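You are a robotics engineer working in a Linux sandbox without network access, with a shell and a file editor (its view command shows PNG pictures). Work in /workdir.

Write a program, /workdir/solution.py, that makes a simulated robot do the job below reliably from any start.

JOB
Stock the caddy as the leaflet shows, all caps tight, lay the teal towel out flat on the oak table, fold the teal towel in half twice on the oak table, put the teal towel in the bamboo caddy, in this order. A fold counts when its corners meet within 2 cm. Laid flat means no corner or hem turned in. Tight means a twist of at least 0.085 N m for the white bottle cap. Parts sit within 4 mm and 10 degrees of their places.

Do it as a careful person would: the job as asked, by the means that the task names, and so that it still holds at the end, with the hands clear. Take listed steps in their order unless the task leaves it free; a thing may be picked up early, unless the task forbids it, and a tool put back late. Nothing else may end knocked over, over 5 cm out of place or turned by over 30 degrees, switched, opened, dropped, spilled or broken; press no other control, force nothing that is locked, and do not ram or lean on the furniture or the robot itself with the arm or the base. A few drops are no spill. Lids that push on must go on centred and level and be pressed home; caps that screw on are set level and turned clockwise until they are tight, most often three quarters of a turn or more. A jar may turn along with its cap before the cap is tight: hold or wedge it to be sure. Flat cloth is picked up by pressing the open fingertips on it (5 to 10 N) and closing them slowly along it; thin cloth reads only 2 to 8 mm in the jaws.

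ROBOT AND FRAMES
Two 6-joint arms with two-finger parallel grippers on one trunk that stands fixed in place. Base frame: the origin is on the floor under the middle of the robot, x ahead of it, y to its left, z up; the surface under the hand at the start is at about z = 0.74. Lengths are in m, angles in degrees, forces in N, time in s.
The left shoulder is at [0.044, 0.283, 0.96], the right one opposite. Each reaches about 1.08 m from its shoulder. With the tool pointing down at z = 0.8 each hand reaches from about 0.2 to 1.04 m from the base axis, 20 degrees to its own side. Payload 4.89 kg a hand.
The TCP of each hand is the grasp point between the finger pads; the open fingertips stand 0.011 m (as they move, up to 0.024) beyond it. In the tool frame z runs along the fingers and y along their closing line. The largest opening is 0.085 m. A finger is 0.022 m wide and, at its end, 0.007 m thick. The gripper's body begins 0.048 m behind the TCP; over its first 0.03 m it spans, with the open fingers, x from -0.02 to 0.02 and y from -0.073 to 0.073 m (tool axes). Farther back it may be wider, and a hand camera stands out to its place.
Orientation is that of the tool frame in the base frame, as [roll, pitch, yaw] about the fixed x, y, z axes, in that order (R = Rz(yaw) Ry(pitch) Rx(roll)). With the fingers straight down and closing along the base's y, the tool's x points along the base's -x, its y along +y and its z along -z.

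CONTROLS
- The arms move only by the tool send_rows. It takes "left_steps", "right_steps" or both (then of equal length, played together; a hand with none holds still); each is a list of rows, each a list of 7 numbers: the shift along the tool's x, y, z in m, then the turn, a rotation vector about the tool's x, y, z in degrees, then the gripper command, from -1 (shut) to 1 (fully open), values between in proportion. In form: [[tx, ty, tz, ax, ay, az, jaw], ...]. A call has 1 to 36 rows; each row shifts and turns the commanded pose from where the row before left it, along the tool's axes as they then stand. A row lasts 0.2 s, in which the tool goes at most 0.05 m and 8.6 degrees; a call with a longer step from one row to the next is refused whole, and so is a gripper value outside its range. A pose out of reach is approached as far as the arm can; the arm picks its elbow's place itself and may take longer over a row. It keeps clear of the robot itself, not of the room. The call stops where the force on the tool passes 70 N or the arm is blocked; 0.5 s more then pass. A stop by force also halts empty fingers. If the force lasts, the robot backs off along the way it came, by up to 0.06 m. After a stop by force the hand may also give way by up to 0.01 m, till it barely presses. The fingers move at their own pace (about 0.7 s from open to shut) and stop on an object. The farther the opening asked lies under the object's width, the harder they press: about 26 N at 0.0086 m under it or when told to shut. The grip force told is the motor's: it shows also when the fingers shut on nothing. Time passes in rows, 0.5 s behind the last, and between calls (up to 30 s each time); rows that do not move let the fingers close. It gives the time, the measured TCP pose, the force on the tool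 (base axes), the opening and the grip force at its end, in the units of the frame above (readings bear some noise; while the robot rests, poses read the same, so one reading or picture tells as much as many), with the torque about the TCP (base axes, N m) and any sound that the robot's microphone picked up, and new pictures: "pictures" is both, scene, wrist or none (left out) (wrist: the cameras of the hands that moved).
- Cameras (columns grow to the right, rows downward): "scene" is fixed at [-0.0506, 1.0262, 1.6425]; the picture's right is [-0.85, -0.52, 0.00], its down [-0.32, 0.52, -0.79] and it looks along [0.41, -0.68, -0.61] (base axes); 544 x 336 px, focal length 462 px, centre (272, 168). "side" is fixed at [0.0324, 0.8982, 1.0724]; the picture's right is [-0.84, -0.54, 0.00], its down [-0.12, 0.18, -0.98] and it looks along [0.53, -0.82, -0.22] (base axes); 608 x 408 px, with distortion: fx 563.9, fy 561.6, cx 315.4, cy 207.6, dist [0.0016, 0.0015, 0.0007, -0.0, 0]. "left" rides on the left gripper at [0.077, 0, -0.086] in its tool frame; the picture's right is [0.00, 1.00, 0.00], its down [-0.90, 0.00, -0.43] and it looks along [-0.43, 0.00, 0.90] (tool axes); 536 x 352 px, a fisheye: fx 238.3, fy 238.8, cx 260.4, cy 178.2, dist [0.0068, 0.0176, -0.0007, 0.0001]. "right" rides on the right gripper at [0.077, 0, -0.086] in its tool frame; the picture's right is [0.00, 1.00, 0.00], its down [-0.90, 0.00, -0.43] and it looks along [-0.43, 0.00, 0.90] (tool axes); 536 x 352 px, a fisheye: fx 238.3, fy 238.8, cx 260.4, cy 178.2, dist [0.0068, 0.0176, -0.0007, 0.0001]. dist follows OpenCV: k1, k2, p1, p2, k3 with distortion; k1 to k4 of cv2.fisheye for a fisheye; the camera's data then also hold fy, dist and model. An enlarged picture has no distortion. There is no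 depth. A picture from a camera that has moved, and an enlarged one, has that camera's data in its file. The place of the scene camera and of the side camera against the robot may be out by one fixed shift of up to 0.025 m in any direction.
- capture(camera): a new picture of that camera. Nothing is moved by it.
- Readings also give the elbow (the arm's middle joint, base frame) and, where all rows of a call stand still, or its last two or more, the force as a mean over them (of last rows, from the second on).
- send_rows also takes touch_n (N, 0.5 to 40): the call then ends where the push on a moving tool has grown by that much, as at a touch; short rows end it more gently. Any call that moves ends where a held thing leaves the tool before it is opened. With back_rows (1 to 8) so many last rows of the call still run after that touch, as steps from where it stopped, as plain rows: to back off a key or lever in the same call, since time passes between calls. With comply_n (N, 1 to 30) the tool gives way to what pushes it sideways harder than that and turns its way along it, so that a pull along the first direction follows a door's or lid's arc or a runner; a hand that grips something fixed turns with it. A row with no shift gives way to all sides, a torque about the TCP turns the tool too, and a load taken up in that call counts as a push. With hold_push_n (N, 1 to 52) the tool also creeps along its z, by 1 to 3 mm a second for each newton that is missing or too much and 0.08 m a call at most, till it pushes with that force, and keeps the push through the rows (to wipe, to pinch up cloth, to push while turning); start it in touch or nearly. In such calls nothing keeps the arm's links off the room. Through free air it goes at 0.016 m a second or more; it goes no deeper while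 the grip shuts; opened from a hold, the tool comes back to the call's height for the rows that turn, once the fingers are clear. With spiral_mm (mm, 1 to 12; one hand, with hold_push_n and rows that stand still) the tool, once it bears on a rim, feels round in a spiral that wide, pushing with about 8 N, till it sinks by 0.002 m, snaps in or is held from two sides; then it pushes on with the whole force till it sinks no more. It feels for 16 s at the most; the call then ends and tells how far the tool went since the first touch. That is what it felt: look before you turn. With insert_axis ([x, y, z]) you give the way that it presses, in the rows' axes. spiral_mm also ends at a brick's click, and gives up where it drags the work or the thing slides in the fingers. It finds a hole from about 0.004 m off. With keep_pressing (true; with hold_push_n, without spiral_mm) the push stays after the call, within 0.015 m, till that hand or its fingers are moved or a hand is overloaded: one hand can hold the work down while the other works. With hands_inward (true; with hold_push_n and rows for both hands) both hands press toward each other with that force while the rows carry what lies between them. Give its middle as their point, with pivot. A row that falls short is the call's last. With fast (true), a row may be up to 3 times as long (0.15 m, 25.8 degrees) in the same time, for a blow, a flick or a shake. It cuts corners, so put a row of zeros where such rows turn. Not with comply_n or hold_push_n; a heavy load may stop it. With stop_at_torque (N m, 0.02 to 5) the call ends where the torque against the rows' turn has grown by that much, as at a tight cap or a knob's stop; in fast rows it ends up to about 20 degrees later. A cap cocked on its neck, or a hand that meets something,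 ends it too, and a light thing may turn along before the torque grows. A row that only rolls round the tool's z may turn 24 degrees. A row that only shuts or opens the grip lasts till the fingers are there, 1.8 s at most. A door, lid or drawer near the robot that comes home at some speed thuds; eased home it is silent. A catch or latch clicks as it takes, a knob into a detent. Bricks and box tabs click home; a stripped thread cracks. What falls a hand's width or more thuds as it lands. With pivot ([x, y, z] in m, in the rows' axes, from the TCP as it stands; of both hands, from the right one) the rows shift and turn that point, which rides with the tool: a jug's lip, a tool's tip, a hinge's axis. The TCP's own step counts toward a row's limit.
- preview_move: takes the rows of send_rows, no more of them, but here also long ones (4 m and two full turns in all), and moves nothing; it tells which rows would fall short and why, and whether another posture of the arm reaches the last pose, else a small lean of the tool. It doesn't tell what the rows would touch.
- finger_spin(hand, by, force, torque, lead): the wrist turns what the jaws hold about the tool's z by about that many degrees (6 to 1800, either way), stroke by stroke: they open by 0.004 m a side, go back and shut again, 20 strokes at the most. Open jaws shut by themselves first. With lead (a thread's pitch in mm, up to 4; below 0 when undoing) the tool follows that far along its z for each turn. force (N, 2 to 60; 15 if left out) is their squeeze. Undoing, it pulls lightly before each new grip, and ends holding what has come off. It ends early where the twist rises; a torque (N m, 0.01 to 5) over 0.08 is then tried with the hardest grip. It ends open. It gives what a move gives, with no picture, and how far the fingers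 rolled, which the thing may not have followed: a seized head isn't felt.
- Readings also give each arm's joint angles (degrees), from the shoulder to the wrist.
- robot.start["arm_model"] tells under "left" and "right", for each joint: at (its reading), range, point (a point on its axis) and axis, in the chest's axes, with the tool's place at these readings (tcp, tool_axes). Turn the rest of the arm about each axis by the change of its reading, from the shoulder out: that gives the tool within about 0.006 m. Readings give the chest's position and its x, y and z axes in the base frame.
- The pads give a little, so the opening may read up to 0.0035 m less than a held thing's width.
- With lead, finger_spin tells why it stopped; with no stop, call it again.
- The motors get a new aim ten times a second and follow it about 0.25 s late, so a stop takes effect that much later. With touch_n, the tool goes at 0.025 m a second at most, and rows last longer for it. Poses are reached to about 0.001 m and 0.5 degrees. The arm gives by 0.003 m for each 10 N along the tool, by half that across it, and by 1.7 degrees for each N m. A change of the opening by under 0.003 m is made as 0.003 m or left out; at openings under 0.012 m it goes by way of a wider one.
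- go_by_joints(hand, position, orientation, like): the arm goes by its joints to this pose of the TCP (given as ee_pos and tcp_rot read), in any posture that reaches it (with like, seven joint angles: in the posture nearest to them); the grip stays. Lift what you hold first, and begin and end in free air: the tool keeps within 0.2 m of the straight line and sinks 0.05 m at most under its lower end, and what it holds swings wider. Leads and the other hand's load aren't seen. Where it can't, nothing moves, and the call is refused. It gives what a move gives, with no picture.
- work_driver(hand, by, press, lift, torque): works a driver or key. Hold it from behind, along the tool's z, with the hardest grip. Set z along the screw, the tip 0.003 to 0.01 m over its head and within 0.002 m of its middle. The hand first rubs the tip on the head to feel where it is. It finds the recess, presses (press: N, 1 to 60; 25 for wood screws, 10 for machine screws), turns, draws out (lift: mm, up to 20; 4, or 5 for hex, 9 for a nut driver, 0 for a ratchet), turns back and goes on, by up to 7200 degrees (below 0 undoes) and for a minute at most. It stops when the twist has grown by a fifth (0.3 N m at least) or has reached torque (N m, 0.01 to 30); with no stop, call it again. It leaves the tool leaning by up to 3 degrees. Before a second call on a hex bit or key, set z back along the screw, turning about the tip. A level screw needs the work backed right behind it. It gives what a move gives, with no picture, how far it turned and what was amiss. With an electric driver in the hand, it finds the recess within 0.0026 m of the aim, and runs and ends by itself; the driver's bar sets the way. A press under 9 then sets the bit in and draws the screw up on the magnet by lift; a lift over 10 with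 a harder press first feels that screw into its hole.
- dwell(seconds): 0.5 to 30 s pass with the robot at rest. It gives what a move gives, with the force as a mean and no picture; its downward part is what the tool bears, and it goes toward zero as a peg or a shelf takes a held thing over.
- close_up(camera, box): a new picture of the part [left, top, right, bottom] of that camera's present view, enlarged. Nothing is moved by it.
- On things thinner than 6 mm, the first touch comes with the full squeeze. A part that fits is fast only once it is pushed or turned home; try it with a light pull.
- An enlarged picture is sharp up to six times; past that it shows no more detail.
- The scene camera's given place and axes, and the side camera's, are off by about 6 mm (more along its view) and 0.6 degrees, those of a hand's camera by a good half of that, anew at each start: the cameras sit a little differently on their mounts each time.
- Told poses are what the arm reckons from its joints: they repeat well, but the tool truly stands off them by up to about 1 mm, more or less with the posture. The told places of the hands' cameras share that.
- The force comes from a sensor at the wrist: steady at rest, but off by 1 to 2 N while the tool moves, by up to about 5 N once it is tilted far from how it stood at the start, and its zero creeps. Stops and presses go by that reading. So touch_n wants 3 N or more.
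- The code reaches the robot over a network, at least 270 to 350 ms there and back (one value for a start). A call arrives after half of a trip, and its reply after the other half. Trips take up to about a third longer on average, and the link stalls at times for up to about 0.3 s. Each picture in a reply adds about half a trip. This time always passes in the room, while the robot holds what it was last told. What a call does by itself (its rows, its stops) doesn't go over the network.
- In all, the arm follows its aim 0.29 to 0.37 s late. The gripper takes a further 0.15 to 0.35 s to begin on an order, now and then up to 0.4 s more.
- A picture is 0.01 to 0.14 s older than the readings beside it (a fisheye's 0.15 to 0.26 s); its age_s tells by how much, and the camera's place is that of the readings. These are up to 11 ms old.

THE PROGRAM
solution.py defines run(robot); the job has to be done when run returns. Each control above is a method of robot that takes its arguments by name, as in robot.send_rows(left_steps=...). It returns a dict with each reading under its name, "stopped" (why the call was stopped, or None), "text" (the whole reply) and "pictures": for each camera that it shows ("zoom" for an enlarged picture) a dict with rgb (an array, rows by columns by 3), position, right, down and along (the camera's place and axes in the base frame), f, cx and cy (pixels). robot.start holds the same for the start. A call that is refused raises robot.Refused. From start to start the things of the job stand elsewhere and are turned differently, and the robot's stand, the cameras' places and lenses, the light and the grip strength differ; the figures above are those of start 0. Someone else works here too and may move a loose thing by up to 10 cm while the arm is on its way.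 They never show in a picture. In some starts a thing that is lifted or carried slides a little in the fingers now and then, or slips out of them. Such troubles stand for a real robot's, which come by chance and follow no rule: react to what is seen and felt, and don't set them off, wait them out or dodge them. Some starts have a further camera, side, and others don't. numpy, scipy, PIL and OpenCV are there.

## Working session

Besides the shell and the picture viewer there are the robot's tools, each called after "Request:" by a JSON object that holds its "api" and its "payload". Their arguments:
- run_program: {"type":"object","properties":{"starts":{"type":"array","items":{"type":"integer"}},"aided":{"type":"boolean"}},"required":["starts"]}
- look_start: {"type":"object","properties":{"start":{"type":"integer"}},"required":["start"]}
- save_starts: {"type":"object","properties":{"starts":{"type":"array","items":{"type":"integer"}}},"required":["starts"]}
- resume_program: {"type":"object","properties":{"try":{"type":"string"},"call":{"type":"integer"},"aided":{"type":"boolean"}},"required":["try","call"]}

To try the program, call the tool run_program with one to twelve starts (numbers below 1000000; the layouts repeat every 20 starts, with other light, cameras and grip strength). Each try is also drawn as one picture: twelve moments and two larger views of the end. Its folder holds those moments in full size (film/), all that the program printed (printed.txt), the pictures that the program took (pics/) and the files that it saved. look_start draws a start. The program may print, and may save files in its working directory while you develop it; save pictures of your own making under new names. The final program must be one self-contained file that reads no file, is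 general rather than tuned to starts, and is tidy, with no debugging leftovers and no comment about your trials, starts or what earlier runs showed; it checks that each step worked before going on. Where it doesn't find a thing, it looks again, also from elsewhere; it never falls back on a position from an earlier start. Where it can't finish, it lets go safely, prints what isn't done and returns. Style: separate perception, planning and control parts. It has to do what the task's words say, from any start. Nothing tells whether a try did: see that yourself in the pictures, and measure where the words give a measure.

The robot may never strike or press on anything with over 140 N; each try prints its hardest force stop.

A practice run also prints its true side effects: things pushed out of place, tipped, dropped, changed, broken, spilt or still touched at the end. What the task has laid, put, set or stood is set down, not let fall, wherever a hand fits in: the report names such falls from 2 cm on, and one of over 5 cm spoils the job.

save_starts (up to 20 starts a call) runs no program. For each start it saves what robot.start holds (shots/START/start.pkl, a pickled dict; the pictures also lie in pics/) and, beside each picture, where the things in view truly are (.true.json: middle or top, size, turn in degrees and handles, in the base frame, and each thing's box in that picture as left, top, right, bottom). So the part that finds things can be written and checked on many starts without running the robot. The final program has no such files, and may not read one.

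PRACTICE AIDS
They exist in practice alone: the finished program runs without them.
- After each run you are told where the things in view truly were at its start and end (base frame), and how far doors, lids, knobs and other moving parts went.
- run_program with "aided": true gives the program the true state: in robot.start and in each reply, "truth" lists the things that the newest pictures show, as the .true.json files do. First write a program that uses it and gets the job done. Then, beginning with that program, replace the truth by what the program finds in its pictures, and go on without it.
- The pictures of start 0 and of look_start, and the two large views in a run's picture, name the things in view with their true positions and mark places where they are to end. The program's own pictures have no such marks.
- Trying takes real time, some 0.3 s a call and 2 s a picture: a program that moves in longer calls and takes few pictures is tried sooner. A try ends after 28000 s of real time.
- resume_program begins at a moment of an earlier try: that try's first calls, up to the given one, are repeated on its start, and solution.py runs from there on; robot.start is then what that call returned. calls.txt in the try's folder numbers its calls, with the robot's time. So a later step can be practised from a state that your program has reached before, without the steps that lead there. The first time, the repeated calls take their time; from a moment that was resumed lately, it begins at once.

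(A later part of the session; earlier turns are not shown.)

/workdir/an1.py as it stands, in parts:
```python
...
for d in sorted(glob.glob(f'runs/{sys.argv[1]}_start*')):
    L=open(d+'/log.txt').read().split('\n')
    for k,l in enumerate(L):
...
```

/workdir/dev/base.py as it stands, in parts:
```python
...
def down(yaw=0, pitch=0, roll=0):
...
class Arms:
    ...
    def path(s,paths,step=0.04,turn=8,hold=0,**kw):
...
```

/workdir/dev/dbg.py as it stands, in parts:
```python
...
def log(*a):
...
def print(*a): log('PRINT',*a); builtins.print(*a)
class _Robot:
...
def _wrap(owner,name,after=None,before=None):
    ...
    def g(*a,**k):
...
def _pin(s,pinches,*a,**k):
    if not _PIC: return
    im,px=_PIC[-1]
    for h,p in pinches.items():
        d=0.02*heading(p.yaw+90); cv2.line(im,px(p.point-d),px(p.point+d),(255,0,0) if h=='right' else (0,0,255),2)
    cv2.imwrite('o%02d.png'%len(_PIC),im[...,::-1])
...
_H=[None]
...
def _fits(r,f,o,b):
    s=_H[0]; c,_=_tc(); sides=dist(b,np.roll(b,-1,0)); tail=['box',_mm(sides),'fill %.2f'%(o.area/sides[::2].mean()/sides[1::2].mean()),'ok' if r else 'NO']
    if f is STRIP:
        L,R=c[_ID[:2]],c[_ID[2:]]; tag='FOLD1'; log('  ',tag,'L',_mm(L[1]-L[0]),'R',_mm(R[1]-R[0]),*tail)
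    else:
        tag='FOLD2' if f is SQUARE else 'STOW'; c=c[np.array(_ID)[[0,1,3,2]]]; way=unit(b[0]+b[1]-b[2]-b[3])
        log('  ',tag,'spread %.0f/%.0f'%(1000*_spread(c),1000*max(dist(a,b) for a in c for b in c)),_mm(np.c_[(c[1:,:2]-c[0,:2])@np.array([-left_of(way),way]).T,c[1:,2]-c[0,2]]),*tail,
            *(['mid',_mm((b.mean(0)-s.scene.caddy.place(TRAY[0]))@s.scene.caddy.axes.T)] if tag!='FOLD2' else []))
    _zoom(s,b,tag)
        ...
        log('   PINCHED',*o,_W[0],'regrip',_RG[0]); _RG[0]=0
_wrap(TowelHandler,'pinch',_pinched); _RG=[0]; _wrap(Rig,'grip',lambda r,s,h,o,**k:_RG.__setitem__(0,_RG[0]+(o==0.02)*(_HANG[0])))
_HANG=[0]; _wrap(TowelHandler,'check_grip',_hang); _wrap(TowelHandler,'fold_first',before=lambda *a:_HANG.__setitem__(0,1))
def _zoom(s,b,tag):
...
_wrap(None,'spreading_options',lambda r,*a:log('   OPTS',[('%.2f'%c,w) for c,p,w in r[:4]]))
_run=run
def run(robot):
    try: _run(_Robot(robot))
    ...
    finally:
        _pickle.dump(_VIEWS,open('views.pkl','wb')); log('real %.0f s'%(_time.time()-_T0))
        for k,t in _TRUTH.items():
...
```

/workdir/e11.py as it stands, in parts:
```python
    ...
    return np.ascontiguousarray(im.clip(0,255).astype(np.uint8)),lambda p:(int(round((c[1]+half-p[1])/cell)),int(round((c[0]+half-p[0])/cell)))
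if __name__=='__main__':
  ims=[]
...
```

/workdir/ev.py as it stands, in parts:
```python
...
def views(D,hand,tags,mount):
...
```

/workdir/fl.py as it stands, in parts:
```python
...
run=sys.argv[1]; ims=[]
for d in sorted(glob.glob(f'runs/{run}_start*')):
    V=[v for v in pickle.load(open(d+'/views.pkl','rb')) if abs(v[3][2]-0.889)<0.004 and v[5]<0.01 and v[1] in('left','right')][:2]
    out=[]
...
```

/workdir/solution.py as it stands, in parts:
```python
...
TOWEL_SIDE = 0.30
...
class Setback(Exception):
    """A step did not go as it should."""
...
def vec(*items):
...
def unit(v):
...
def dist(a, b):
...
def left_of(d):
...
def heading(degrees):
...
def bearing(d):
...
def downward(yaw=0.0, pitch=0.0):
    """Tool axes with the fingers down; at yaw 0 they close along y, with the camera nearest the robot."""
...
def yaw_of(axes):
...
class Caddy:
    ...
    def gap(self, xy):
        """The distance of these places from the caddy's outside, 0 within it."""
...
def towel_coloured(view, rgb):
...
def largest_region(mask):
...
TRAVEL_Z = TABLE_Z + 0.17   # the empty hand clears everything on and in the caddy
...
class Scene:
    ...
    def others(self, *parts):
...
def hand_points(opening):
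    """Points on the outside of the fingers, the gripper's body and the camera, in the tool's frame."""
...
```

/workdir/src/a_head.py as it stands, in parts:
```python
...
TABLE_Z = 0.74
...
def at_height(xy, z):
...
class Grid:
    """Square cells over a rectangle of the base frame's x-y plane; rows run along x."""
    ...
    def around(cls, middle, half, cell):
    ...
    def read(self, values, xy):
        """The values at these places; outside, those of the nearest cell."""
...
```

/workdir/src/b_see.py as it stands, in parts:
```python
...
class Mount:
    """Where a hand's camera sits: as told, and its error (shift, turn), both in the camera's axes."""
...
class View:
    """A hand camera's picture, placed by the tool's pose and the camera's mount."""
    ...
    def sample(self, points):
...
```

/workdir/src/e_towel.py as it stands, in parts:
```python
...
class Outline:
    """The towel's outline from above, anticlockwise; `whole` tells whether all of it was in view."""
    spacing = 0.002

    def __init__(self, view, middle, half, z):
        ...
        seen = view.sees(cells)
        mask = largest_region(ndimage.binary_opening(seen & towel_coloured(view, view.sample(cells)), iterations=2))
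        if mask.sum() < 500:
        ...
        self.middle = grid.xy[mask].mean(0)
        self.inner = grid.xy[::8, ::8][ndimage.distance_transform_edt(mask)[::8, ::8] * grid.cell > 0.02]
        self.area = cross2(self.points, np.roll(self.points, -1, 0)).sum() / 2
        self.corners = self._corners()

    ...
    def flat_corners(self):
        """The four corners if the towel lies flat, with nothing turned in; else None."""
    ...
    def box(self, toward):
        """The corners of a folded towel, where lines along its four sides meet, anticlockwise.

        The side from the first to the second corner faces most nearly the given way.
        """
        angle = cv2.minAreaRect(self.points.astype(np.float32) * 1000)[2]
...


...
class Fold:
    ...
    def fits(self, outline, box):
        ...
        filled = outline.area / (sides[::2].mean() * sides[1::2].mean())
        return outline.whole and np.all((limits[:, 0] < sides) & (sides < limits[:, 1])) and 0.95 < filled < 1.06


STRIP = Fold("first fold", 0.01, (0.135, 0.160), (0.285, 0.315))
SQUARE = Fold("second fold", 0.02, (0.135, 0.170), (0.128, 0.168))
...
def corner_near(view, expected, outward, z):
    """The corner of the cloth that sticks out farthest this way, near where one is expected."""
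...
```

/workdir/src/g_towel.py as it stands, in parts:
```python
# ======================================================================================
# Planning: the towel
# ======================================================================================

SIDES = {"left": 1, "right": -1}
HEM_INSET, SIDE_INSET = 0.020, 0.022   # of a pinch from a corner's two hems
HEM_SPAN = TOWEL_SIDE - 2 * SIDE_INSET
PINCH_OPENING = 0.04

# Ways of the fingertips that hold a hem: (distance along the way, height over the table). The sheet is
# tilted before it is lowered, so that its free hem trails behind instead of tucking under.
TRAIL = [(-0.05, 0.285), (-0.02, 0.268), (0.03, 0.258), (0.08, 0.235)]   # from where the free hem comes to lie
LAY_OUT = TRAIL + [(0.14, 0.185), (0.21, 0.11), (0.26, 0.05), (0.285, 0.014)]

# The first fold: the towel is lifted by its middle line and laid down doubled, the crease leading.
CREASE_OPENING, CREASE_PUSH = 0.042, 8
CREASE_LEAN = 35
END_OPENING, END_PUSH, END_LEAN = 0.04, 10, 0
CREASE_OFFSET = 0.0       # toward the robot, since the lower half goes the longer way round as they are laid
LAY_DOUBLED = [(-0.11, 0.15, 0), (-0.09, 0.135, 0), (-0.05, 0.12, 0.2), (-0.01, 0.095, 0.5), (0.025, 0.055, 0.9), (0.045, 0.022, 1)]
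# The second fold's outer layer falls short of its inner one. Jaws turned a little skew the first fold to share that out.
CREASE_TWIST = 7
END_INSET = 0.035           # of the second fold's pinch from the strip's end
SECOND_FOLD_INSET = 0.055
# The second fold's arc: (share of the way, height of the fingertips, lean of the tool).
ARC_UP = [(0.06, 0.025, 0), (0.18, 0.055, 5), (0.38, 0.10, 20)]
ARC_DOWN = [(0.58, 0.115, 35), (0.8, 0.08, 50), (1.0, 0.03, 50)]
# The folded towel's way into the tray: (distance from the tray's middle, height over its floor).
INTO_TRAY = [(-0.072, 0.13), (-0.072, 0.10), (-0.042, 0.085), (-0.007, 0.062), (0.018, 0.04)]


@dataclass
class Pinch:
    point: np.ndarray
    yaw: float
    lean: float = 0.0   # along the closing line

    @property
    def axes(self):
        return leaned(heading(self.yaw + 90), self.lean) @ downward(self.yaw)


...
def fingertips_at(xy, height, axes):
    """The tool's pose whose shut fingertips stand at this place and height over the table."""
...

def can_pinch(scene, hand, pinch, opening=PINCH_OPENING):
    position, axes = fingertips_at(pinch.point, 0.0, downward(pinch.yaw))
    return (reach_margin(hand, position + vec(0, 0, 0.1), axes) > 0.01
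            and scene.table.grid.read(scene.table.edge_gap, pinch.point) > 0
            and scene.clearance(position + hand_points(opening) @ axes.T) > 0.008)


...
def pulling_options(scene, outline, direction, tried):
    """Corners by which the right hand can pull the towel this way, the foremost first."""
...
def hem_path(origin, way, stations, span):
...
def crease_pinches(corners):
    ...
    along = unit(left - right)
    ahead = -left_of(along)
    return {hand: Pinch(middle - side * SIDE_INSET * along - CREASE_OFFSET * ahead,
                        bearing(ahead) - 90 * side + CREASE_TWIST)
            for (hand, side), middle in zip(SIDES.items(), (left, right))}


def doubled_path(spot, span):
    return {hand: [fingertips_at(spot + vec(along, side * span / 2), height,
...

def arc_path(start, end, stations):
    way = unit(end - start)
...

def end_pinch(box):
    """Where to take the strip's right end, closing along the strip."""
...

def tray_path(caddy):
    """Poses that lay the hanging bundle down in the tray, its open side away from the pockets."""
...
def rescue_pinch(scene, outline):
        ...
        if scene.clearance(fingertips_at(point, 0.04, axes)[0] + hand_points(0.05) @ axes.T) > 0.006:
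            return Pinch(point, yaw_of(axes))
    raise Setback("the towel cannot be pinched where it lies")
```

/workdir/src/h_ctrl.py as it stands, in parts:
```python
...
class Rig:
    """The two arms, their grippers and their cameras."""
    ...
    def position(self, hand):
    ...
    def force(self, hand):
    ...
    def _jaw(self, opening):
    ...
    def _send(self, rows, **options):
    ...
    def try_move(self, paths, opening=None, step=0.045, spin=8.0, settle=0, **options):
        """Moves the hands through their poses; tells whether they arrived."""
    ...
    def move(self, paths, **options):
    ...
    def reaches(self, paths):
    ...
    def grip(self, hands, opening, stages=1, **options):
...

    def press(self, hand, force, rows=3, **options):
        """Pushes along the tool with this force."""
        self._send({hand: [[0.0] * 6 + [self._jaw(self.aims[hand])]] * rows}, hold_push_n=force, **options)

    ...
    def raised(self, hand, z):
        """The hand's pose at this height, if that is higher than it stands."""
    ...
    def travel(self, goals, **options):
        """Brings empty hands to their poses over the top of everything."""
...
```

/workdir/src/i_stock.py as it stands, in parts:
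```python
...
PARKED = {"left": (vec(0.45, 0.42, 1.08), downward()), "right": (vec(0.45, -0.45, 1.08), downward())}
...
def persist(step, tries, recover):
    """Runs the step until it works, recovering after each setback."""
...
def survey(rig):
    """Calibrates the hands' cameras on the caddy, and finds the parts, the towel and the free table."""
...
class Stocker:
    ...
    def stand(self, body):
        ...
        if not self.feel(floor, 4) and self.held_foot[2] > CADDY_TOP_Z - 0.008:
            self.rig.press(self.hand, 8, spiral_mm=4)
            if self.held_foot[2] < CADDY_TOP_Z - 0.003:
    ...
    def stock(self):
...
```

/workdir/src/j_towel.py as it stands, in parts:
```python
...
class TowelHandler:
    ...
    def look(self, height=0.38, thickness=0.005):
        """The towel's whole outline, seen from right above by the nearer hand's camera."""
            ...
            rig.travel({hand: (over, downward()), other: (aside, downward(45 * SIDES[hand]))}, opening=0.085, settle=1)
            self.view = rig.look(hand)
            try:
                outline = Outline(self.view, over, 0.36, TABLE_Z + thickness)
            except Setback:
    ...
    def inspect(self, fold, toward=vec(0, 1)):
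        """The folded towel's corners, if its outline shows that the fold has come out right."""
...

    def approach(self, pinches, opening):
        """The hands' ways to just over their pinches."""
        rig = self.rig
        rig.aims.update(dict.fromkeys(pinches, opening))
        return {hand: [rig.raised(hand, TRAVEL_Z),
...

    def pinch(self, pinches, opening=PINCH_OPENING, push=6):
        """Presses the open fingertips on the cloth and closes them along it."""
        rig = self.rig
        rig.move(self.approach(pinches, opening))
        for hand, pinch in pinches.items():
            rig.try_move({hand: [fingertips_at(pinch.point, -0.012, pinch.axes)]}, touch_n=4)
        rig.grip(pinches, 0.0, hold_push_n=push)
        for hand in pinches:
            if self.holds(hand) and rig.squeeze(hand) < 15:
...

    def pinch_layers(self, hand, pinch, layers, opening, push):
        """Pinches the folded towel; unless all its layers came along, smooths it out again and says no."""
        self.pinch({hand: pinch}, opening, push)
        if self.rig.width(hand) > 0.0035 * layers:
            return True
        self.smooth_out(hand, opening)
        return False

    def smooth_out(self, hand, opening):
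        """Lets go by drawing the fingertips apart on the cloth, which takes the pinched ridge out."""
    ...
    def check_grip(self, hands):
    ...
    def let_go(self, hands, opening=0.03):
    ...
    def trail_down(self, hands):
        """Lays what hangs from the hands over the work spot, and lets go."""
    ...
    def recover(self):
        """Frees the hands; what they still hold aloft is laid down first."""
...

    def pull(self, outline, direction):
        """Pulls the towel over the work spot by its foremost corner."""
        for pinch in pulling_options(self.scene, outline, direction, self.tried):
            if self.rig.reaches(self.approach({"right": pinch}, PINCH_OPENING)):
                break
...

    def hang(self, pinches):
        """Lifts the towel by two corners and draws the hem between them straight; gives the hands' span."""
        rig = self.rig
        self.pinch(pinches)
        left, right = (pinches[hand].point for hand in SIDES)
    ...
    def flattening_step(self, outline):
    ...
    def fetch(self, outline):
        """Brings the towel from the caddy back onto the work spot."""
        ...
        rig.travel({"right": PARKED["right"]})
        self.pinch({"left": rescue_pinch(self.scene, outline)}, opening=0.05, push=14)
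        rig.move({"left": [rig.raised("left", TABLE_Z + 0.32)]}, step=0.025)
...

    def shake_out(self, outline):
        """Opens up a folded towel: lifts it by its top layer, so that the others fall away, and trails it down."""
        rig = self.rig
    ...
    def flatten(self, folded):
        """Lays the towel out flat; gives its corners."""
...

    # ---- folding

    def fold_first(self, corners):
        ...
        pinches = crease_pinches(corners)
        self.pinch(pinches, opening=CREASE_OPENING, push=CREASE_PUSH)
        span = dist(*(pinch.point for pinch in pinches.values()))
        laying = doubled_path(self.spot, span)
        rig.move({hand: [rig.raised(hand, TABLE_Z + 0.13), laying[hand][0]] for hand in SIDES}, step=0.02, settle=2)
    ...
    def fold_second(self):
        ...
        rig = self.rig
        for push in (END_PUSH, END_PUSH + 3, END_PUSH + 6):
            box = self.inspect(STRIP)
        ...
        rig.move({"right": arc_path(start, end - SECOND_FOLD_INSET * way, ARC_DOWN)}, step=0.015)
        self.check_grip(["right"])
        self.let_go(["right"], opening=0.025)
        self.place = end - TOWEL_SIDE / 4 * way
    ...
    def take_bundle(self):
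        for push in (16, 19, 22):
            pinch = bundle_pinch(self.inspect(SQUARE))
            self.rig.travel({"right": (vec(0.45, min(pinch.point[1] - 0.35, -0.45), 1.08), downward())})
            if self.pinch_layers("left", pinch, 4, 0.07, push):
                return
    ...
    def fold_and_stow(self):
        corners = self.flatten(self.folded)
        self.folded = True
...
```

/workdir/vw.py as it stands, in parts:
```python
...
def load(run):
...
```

View /workdir/v/m.png

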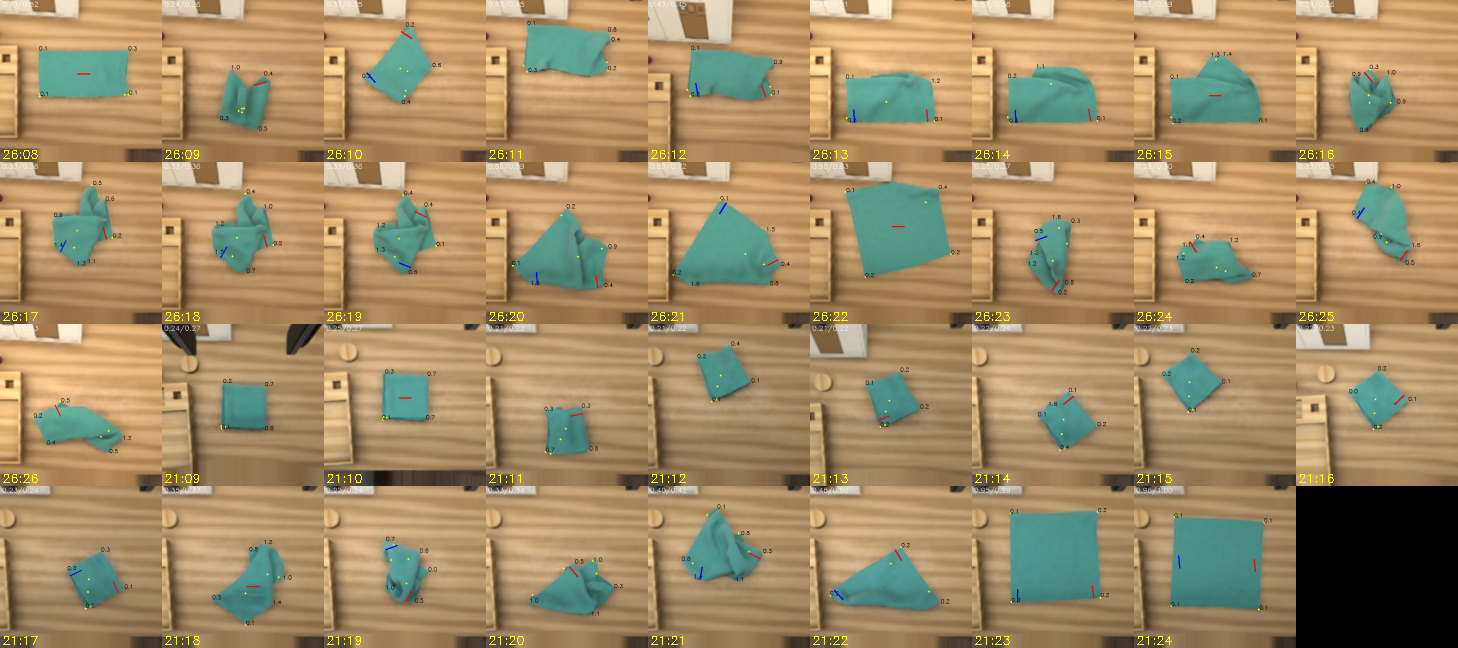

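```bash
cd /workdir && cat > an2.py <<'P'
import sys,glob,pickle,re,numpy as np,cv2
sys.path.insert(0,'.'); exec(''.join(open(f).read()+'\n' for f in sorted(glob.glob('src/[a-g]_*.py'))))
def mk(rec):
    n,hand,pic,pos,rot,op,lever,err,truth=rec; m=Mount(pic,pos); m.lever=lever; m.error=err; return View(pic,pos,rot,op,m)
def cases(runs):
    for run in runs:
        for d in sorted(glob.glob(f'runs/{run}_start*')):
            V=pickle.load(open(d+'/views.pkl','rb')); lines=[l for l in open(d+'/log.txt') if re.match(r' +(FOLD[12]|STOW) ',l)]; k=0
            for i,r in enumerate(V):
                if r[1].startswith('zoom'):
                    yield d[5:],r[1][4:],mk(V[i-1]),r,' '.join(lines[k].split()); k+=1
if __name__=='__main__':
    out=[]
    for name,tag,v,z,line in cases(sys.argv[1:]):
        th={'FOLD1':.01,'FOLD2':.02,'STOW':.03}[tag]
        o=Outline(v,v.tool_pos,0.3,TABLE_Z+th); g=Grid.around(o.middle,0.17,0.001)
        sh=np.log(v.sample(at_height(g.xy,TABLE_Z+th))[...,1:].mean(-1)+5)
        m=cv2.fillPoly(np.zeros(g.shape,np.uint8),[np.rint((o.points-g.low)/g.cell).astype(np.int32)[:,::-1]],1)
        dep=ndimage.distance_transform_edt(m)
        r=np.abs(ndimage.gaussian_filter(sh,1.5)-ndimage.gaussian_filter(sh,4))
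        out.append((tag,np.percentile(r[dep>25],97),name,line))
    for tag,s,name,line in sorted(out):
        if tag!='FOLD1' or s>0.012: print('%.3f'%s,name.replace('_start',':'),line[:62])
    print(sorted(round(s,3) for t,s,*_ in out if t=='FOLD1'))
P
python3 an2.py 035 036
```

```text
0.012 035:28 FOLD1 L [17,1,8] R [-2,4,20] box [164,300,131,301] fill 0.99 N
0.012 036:20 FOLD1 L [-14,1,3] R [-6,3,9] box [150,296,150,298] fill 1.00 o
0.012 036:21 FOLD1 L [-5,4,6] R [-6,6,3] box [150,291,150,286] fill 1.00 ok
0.013 036:22 FOLD1 L [-13,5,3] R [-9,4,6] box [150,297,148,296] fill 1.00 o
0.013 035:21 FOLD1 L [5,9,5] R [9,8,5] box [142,302,144,298] fill 1.00 ok
0.013 036:22 FOLD1 L [-10,5,6] R [-9,5,1] box [152,297,148,296] fill 1.00 o
0.014 036:22 FOLD1 L [-13,5,4] R [-4,4,8] box [150,291,148,288] fill 1.00 o
0.014 036:32 FOLD1 L [-6,1,5] R [-5,1,4] box [151,296,149,295] fill 1.00 ok
0.014 035:32 FOLD1 L [-2,-15,9] R [28,-12,7] box [140,305,159,294] fill 0.9
0.014 035:22 FOLD1 L [-24,4,0] R [25,-2,9] box [133,293,161,302] fill 0.99 
0.014 035:20 FOLD1 L [3,14,3] R [2,14,6] box [144,307,142,303] fill 1.00 ok
0.014 035:20 FOLD1 L [1,-5,4] R [26,-3,10] box [145,297,159,297] fill 1.00 
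0.015 036:32 FOLD1 L [-11,3,10] R [-8,1,4] box [151,299,149,296] fill 1.00 
0.015 036:22 FOLD1 L [-13,5,4] R [-3,2,8] box [151,293,147,285] fill 1.00 N
0.015 036:32 FOLD1 L [-11,0,9] R [-6,-5,5] box [152,290,150,288] fill 1.00 
0.016 036:32 FOLD1 L [-10,1,9] R [-4,-3,5] box [152,292,149,288] fill 1.00 
0.017 035:32 FOLD1 L [-1,-15,9] R [23,-2,6] box [143,292,157,289] fill 1.00
0.011 036:36 FOLD2 spread 17/21 [[-6,3,7],[-2,8,18],[4,-8,19]] box [146,155
0.011 035:39 FOLD2 spread 24/24 [[22,9,4],[4,-4,9],[9,-5,16]] box [149,152,
0.011 036:28 FOLD2 spread 18/23 [[-9,2,6],[2,5,14],[5,-10,19]] box [150,149
0.012 036:28 FOLD2 spread 22/25 [[-10,2,6],[2,20,14],[3,0,18]] box [155,162
0.012 036:23 FOLD2 spread 22/26 [[-10,2,5],[0,10,17],[9,-9,19]] box [158,15
0.012 036:28 FOLD2 spread 15/20 [[-7,4,10],[3,8,13],[6,-4,19]] box [154,151
0.012 035:26 FOLD2 spread 15/18 [[-10,10,7],[0,11,11],[0,-1,18]] box [152,1
0.012 036:21 FOLD2 spread 13/21 [[-9,0,3],[-4,2,13],[-4,-11,18]] box [146,1
0.012 035:24 FOLD2 spread 19/21 [[-16,10,1],[-11,11,9],[-10,-2,17]] box [14
0.013 036:20 FOLD2 spread 18/23 [[-8,3,5],[2,10,20],[9,-4,19]] box [155,158
0.013 036:22 FOLD2 spread 16/22 [[-10,4,5],[-1,8,19],[3,-6,20]] box [153,15
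0.013 036:20 FOLD2 spread 20/21 [[-13,0,3],[1,14,6],[1,-4,17]] box [158,161
0.015 036:32 FOLD2 spread 15/26 [[-6,1,6],[-2,4,14],[0,-11,24]] box [143,15
0.016 036:39 FOLD2 spread 15/19 [[-8,3,7],[1,5,12],[4,-6,18]] box [147,149,
0.051 035:24 FOLD2 spread 100/103 [[-17,10,1],[-18,-62,38],[-4,-89,25]] box
0.055 035:20 FOLD2 spread 96/97 [[4,-7,4],[18,-85,30],[-6,-96,16]] box [143
0.057 035:21 FOLD2 spread 85/88 [[6,7,4],[14,-44,40],[4,-78,26]] box [142,1
0.058 035:23 FOLD2 spread 94/97 [[-15,7,3],[-11,-66,29],[-6,-87,24]] box [1
0.059 035:26 FOLD2 spread 94/95 [[-10,11,7],[-5,-50,47],[2,-82,25]] box [14
0.061 035:23 FOLD2 spread 100/103 [[14,4,4],[19,-50,47],[3,-96,26]] box [14
0.063 035:20 FOLD2 spread 92/95 [[5,13,4],[7,-53,35],[3,-79,26]] box [144,1
0.067 035:32 FOLD2 spread 106/108 [[-1,-14,10],[20,-88,34],[-3,-106,23]] bo
0.073 036:23 FOLD2 spread 60/70 [[-6,5,8],[1,-41,40],[2,-55,44]] box [146,1
0.075 035:32 FOLD2 spread 103/105 [[-1,-15,10],[16,-94,32],[-5,-103,22]] bo
0.079 035:32 FOLD2 spread 101/104 [[-1,-15,10],[20,-82,35],[-4,-101,25]] bo
0.095 035:36 FOLD2 spread 197/197 [[26,23,7],[7,-10,14],[68,-170,0]] box [1
0.133 035:23 FOLD2 spread 111/113 [[15,3,4],[46,-11,6],[2,-107,25]] box [14
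0.010 035:26 STOW spread 14/19 [[-10,8,6],[-3,8,12],[-1,-3,18]] box [155,15
0.010 035:24 STOW spread 17/24 [[-14,9,2],[-15,5,9],[-15,-7,17]] box [144,1
0.015 035:39 STOW spread 29/29 [[21,20,3],[3,13,14],[3,11,23]] box [138,140
0.052 035:20 STOW spread 127/129 [[-16,59,10],[5,121,31],[-23,125,17]] box 
0.081 035:23 STOW spread 137/137 [[-18,42,8],[-9,137,-1],[1,110,-6]] box [1
0.091 035:21 STOW spread 112/112 [[8,99,0],[10,111,2],[9,14,31]] box [148,1
0.122 035:23 STOW spread 97/100 [[8,0,7],[43,-14,9],[0,-96,28]] box [133,14
[np.float32(0.008), np.float32(0.009), np.float32(0.009), np.float32(0.009), np.float32(0.009), np.float32(0.009), np.float32(0.009), np.float32(0.009), np.float32(0.009), np.float32(0.009), np.float32(0.009), np.float32(0.01), np.float32(0.01), np.float32(0.01), np.float32(0.01), np.float32(0.01), np.float32(0.01), np.float32(0.01), np.float32(0.01), np.float32(0.011), np.float32(0.011), np.float32(0.011), np.float32(0.011), np.float32(0.011), np.float32(0.011), np.float32(0.011), np.float32(0.011), np.float32(0.012), np.float32(0.012), np.float32(0.012), np.float32(0.012), np.float32(0.012), np.float32(0.013), np.float32(0.013), np.float32(0.013), np.float32(0.014), np.float32(0.014), np.float32(0.014), np.float32(0.014), np.float32(0.014), np.float32(0.014), np.float32(0.015), np.float32(0.015), np.float32(0.015), np.float32(0.016), np.float32(0.017)]
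```

```bash
cd /workdir && python3 - <<'P'
import re
def sub(f,a,b,n=1):
    s=open(f).read(); assert s.count(a)>=1,(f,a); open(f,'w').write(s.replace(a,b) if n==0 else s.replace(a,b,n))
def cut(f,a,b,new):
    s=open(f).read(); i=s.index(a); k=s.index(b,i) if b else len(s); open(f,'w').write(s[:i]+new+s[k:])
g='src/g_towel.py'; j='src/j_towel.py'; e='src/e_towel.py'
cut(g,'# The first fold: the towel','# The second fold\'s arc','''# The first fold: the towel is lifted by its middle line and laid down doubled, the crease leading.
LAY_DOUBLED = [(-0.10, 0.15), (-0.08, 0.135), (-0.04, 0.12), (0.0, 0.095), (0.035, 0.055), (0.055, 0.02)]
# The second fold's outer layer falls short of its inner one. Jaws turned a little skew the first fold to share that out.
CREASE_TWIST = 12
END_INSET = 0.025            # of the second fold's pinch from the strip's end
LANDING = (0.055, 0.004)     # where that pinch is let go: short of the other end, and toward the open side
''')
cut(g,'def doubled_path(','def arc_path(','')
sub(g,' - CREASE_OFFSET * ahead,\n                        bearing(ahead) - 90 * side + CREASE_TWIST)',', bearing(along) - 90 - 90 * side + CREASE_TWIST, 0.042, 8)')
sub(g,'    ahead = -left_of(along)\n','')
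cut(g,'class Pinch:','    @property','''class Pinch:
    point: np.ndarray
    yaw: float
    opening: float = 0.04
    push: float = 6.0
    lean: float = 0.0   # along the closing line

''')
sub(g,'PINCH_OPENING = 0.04\n','')
sub(g,'def can_pinch(scene, hand, pinch, opening=PINCH_OPENING):','def can_pinch(scene, hand, pinch):')
sub(g,'0.0, downward(pinch.yaw))','0.0, pinch.axes)'); sub(g,'hand_points(opening)','hand_points(pinch.opening)')
cut(g,'def end_pinch(','def tray_path','''def fold_way(box):
    """The direction in which the second fold goes."""
    return unit(box[0] + box[1] - box[2] - box[3])


def end_pinch(box, push):
    """How to take the strip's right end. The outer finger dips onto the table, so that it sweeps both layers in."""
    way = fold_way(box)
    return Pinch(box[2:].mean(0) + END_INSET * way, bearing(way) - 90, 0.054, push, lean=-6)


def landing(end, way):
    return end - LANDING[0] * way + LANDING[1] * left_of(way)


def bundle_pinch(box, push):
    """How to take the twice folded towel: toward its loose corners, closing along the second fold's way."""
    way = fold_way(box)
    return Pinch(box[1] - 0.056 * way - 0.053 * left_of(way), bearing(way) - 90, 0.07, push)


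''')
sub(g,'return Pinch(point, yaw_of(axes))','return Pinch(point, yaw_of(axes), 0.05, 14)')
s=open(j).read()
s=s.replace(', PINCH_OPENING)',')').replace('def approach(self, pinches, opening):','def approach(self, pinches):').replace('rig.aims.update(dict.fromkeys(pinches, opening))','rig.aims.update({hand: pinch.opening for hand, pinch in pinches.items()})')
s=s.replace('def pinch(self, pinches, opening=PINCH_OPENING, push=6):','def pinch(self, pinches):').replace('self.approach(pinches, opening)','self.approach(pinches)')
s=s.replace('''        rig.grip(pinches, 0.0, hold_push_n=push)
''','''        push = max(pinch.push for pinch in pinches.values())
        rig.press(pinches, push)
        rig.grip(pinches, 0.0, hold_push_n=push)
''')
s=s.replace('layers, opening, push):','layers):').replace('self.pinch({hand: pinch}, opening, push)','self.pinch({hand: pinch})').replace('self.smooth_out(hand, opening)\n        return','self.smooth_out(hand, pinch.opening)\n        return')
s=s.replace('}, opening=0.05, push=14)','})').replace('self.pinch(pinches, opening=CREASE_OPENING, push=CREASE_PUSH)','self.pinch(pinches)').replace('doubled_path(self.spot, span)','hem_path(self.spot, 1, LAY_DOUBLED, span)')
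s=s.replace('self.view = rig.look(hand)\n            try:\n                outline = Outline(self.view,','try:\n                outline = Outline(rig.look(hand),')
open(j,'w').write(s)
cut(j,'    def pull(','    def hang(','''    def take_corner(self, outline, direction):
        """Pinches the corner that lies foremost this way with the right hand."""
        self.rig.travel({"left": PARKED["left"]})
        for pinch in pulling_options(self.scene, outline, direction, self.tried):
            if self.rig.reaches(self.approach({"right": pinch})):
                self.tried.append(pinch.point)
                self.pinch({"right": pinch})
                return pinch
        raise Setback("no corner of the towel can be pinched")

    def pull(self, outline, direction):
        """Pulls the towel over the work spot by its foremost corner."""
        pinch = self.take_corner(outline, direction)
        goal = self.spot + 0.13 * direction
        self.rig.move({"right": [fingertips_at(pinch.point, 0.03, pinch.axes), fingertips_at(goal, 0.03, pinch.axes),
                                 fingertips_at(goal + 0.01 * direction, 0.012, pinch.axes)]}, step=0.025)
        self.let_go(["right"])
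        self.place, self.tried = self.spot, []

    def shake_out(self, outline):
        """Opens up a folded towel: lifts it by a loose corner till it hangs free, and trails it down."""
        pinch = self.take_corner(outline, heading(135))
        self.rig.move({"right": [fingertips_at(pinch.point, 0.06, pinch.axes),
                                 fingertips_at(self.spot + vec(0.07, 0), 0.40, pinch.axes)]}, step=0.03, settle=3)
        self.check_grip(["right"])
        self.trail_down(["right"])
        self.tried = []

''')
cut(j,'''    def shake_out(self, outline):
        """Opens up a folded towel: lifts it by its top''','    # ---- folding','''    def flatten(self):
        """Lays the towel out flat; gives its corners."""
        stuck = 4 * self.folded   # steps since it last lay more than half open
        for _ in range(24):
            outline = self.look()
            corners = outline.flat_corners()
            if corners is not None:
                return corners
            stuck = stuck + 1 if outline.area < 0.58 * TOWEL_SIDE ** 2 else 0
            try:
                if np.mean(self.scene.caddy.gap(outline.points) == 0) > 0.1:
                    self.fetch(outline)
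                elif stuck > 4:
                    self.shake_out(outline)
                    stuck = 0
                else:
                    self.flattening_step(outline)
            except Setback as setback:
                print("setback:", setback)
                self.recover()
        raise Setback("the towel did not come to lie flat")

''')
cut(j,'        for push in (END_PUSH','        self.check_grip(["right"])\n        self.let_go(["right"], opening=0.025)','''        for push in (8, 10, 12):
            box = self.inspect(STRIP)
            pinch = end_pinch(box, push)
            if self.pinch_layers("right", pinch, 2):
                break
        else:
            raise Setback("the fingers did not take both layers")
        # The pinch drags the strip along a little, so its other end is measured again from the top of the arc.
        way = fold_way(box)
        corners = box[:2] - 0.016 * way
        rig.move({"right": arc_path(pinch.point, landing(corners.mean(0), way), ARC_UP)}, step=0.02, settle=1)
        view = rig.look("right")
        end = np.mean([corner_near(view, corner, unit(corner - corners.mean(0)) + way, TABLE_Z + 0.01)
                       for corner in corners], axis=0)
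        rig.move({"right": arc_path(pinch.point, landing(end, way), ARC_DOWN)}, step=0.015)
''')
sub(j,'bundle_pinch(self.inspect(SQUARE))','bundle_pinch(self.inspect(SQUARE), push)'); sub(j,'pinch, 4, 0.07, push)','pinch, 4)')
sub(j,'self.flatten(self.folded)','self.flatten()')
# press for several hands
sub('src/h_ctrl.py','''    def press(self, hand, force, rows=3, **options):
        """Pushes along the tool with this force."""
        self._send({hand: [[0.0] * 6 + [self._jaw(self.aims[hand])]] * rows}, hold_push_n=force, **options)''','''    def press(self, hands, force, rows=3, **options):
        """Pushes along the tools with this force."""
        self._send({hand: [[0.0] * 6 + [self._jaw(self.aims[hand])]] * rows for hand in hands},
                   hold_push_n=force, **options)''')
sub('src/i_stock.py','press(self.hand,','press([self.hand],',0)
# roughness
sub(e,'''        mask = largest_region(ndimage.binary_opening(seen & towel_coloured(view, view.sample(cells)), iterations=2))''','''        rgb = view.sample(cells)
        mask = largest_region(ndimage.binary_opening(seen & towel_coloured(view, rgb), iterations=2))''')
sub(e,'''        self.inner = grid.xy[::8, ::8][ndimage.distance_transform_edt(mask)[::8, ::8] * grid.cell > 0.02]
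''','''        depth = ndimage.distance_transform_edt(ndimage.binary_fill_holes(mask)) * grid.cell
        inner = depth >= min(0.025, depth.max() / 2)
        shade = np.log(rgb[..., 1:].mean(-1) + 5)
        lines = np.abs(ndimage.gaussian_filter(shade, 1.5) - ndimage.gaussian_filter(shade, 4))
        self.inner, self.roughness = grid.xy[inner][::50], np.percentile(lines[inner], 97)
''')
sub(e,'''anticlockwise; `whole` tells whether all of it was in view."""''','''anticlockwise.

    `whole` tells whether all of it was in view; `roughness` is high where hems or ridges show well inside it.
    """''')
sub(e,'''        return outline.whole and np.all((limits[:, 0] < sides) & (sides < limits[:, 1])) and 0.95 < filled < 1.06''','''        return (outline.whole and outline.roughness < 0.032 and 0.95 < filled < 1.06
                and np.all((limits[:, 0] < sides) & (sides < limits[:, 1])))''')
sub(e,'(0.285, 0.315)','(0.280, 0.315)')
open('src/k_run.py','w').write('''# ======================================================================================
# The job
# ======================================================================================

def withdraw(rig, worker):
    """Sets down whatever is still held, opens the hands and takes them clear."""
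    try:
        if worker:
            worker.recover()
    except (Setback, rig.robot.Refused) as problem:
        print("setback:", problem)
    rig.grip(SIDES, 0.085)
    rig.try_move({hand: [rig.raised(hand, TRAVEL_Z + 0.05), PARKED[hand]] for hand in SIDES})


def run(robot):
    rig, worker = Rig(robot), None
    to_do = ["stock the caddy", "lay the towel flat, fold it twice and put it in the caddy"]
    try:
        scene = persist(lambda: survey(rig), 2, lambda: None)
        worker = Stocker(rig, scene)
        worker.stock()
        del to_do[0]
        worker = TowelHandler(rig, scene)
        persist(worker.fold_and_stow, 4, worker.recover)
        worker = None
        print("done")
    except (Setback, robot.Refused) as problem:
        print(f"not done: {'; '.join(to_do)} ({problem})")
    withdraw(rig, worker)
''')
s=open('dev/dbg.py').read()
s=s.replace("d=0.02*heading(p.yaw+90)","d=p.opening/2*heading(p.yaw+90)").replace("'fill %.2f'%(o.area/sides[::2].mean()/sides[1::2].mean())","'f%.2f r%.3f'%(o.area/sides[::2].mean()/sides[1::2].mean(),o.roughness)")
s=s.replace("_wrap(TowelHandler,'pinch',_pinched);","").replace("_wrap(TowelHandler,'check_grip',_hang);","")
s=s.replace("_run=run\n","""_CL=[1,None]
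def _clear(rig,paths,*a,**k):
    if _H[0] is None: return
    sc=_H[0].scene
    for h,ps in paths.items():
        p0,ax=rig.position(h),rig.axes(h)
        for p,a_ in ps:
            p=p0 if p is None else p; ax=ax if a_ is None else a_
            for t in(0.5,1):
                pts=p0+t*(p-p0)+hand_points(rig.aims[h])@ax.T
                c=min(np.hypot(np.maximum(dist(pts[:,:2],f[:2])-q.radius,0),np.maximum(pts[:,2]-f[2]-q.height,0)).min() for q,f in sc.others())
                if c<_CL[0]: _CL[:]=[c,(rig.robot.n,h,p.round(3))]
            p0=p
_wrap(Rig,'try_move',before=_clear)
_run=run
""").replace("log('real %.0f s'","log('   CLEAR %.3f'%_CL[0],_CL[1]); log('real %.0f s'")
open('dev/dbg.py','w').write(s)
P
./mk.sh dbg.py; python3 -m pyflakes solution.py 2>/dev/null | head; sed -n '/def inspect/,/def smooth_out/p' src/j_towel.py | head -5; grep -n "def crease_pinches" -A8 src/g_towel.py
```

```text
    def inspect(self, fold, toward=vec(0, 1)):
        """The folded towel's corners, if its outline shows that the fold has come out right."""
        outline = self.look(0.27, fold.thickness)
        box = outline.box(toward)
        if not fold.fits(outline, box):
163:def crease_pinches(corners):
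164-    """Both hands' pinches at the middles of the flat towel's left and right hems."""
165-    left, right = (corners[half].mean(0) for half in np.argsort(-corners[:, 1]).reshape(2, 2))
166-    along = unit(left - right)
167-    return {hand: Pinch(middle - side * SIDE_INSET * along, bearing(along) - 90 - 90 * side + CREASE_TWIST, 0.042, 8)
168-            for (hand, side), middle in zip(SIDES.items(), (left, right))}
169-
170-
171-def arc_path(start, end, stations):Traceback (most recent call last):
  File "<string>", line 1, in <module>
    import solution
  File "/workdir/solution.py", line 2037
    _RG=[0]; _wrap(Rig,'grip',lambda r,s,h,o,**k:_RG.__setitem__(0,_RG[0]+(o==0.02)*(_HANG[0])))
                                                                                                ^
IndentationError: unindent does not match any outer indentation level
```

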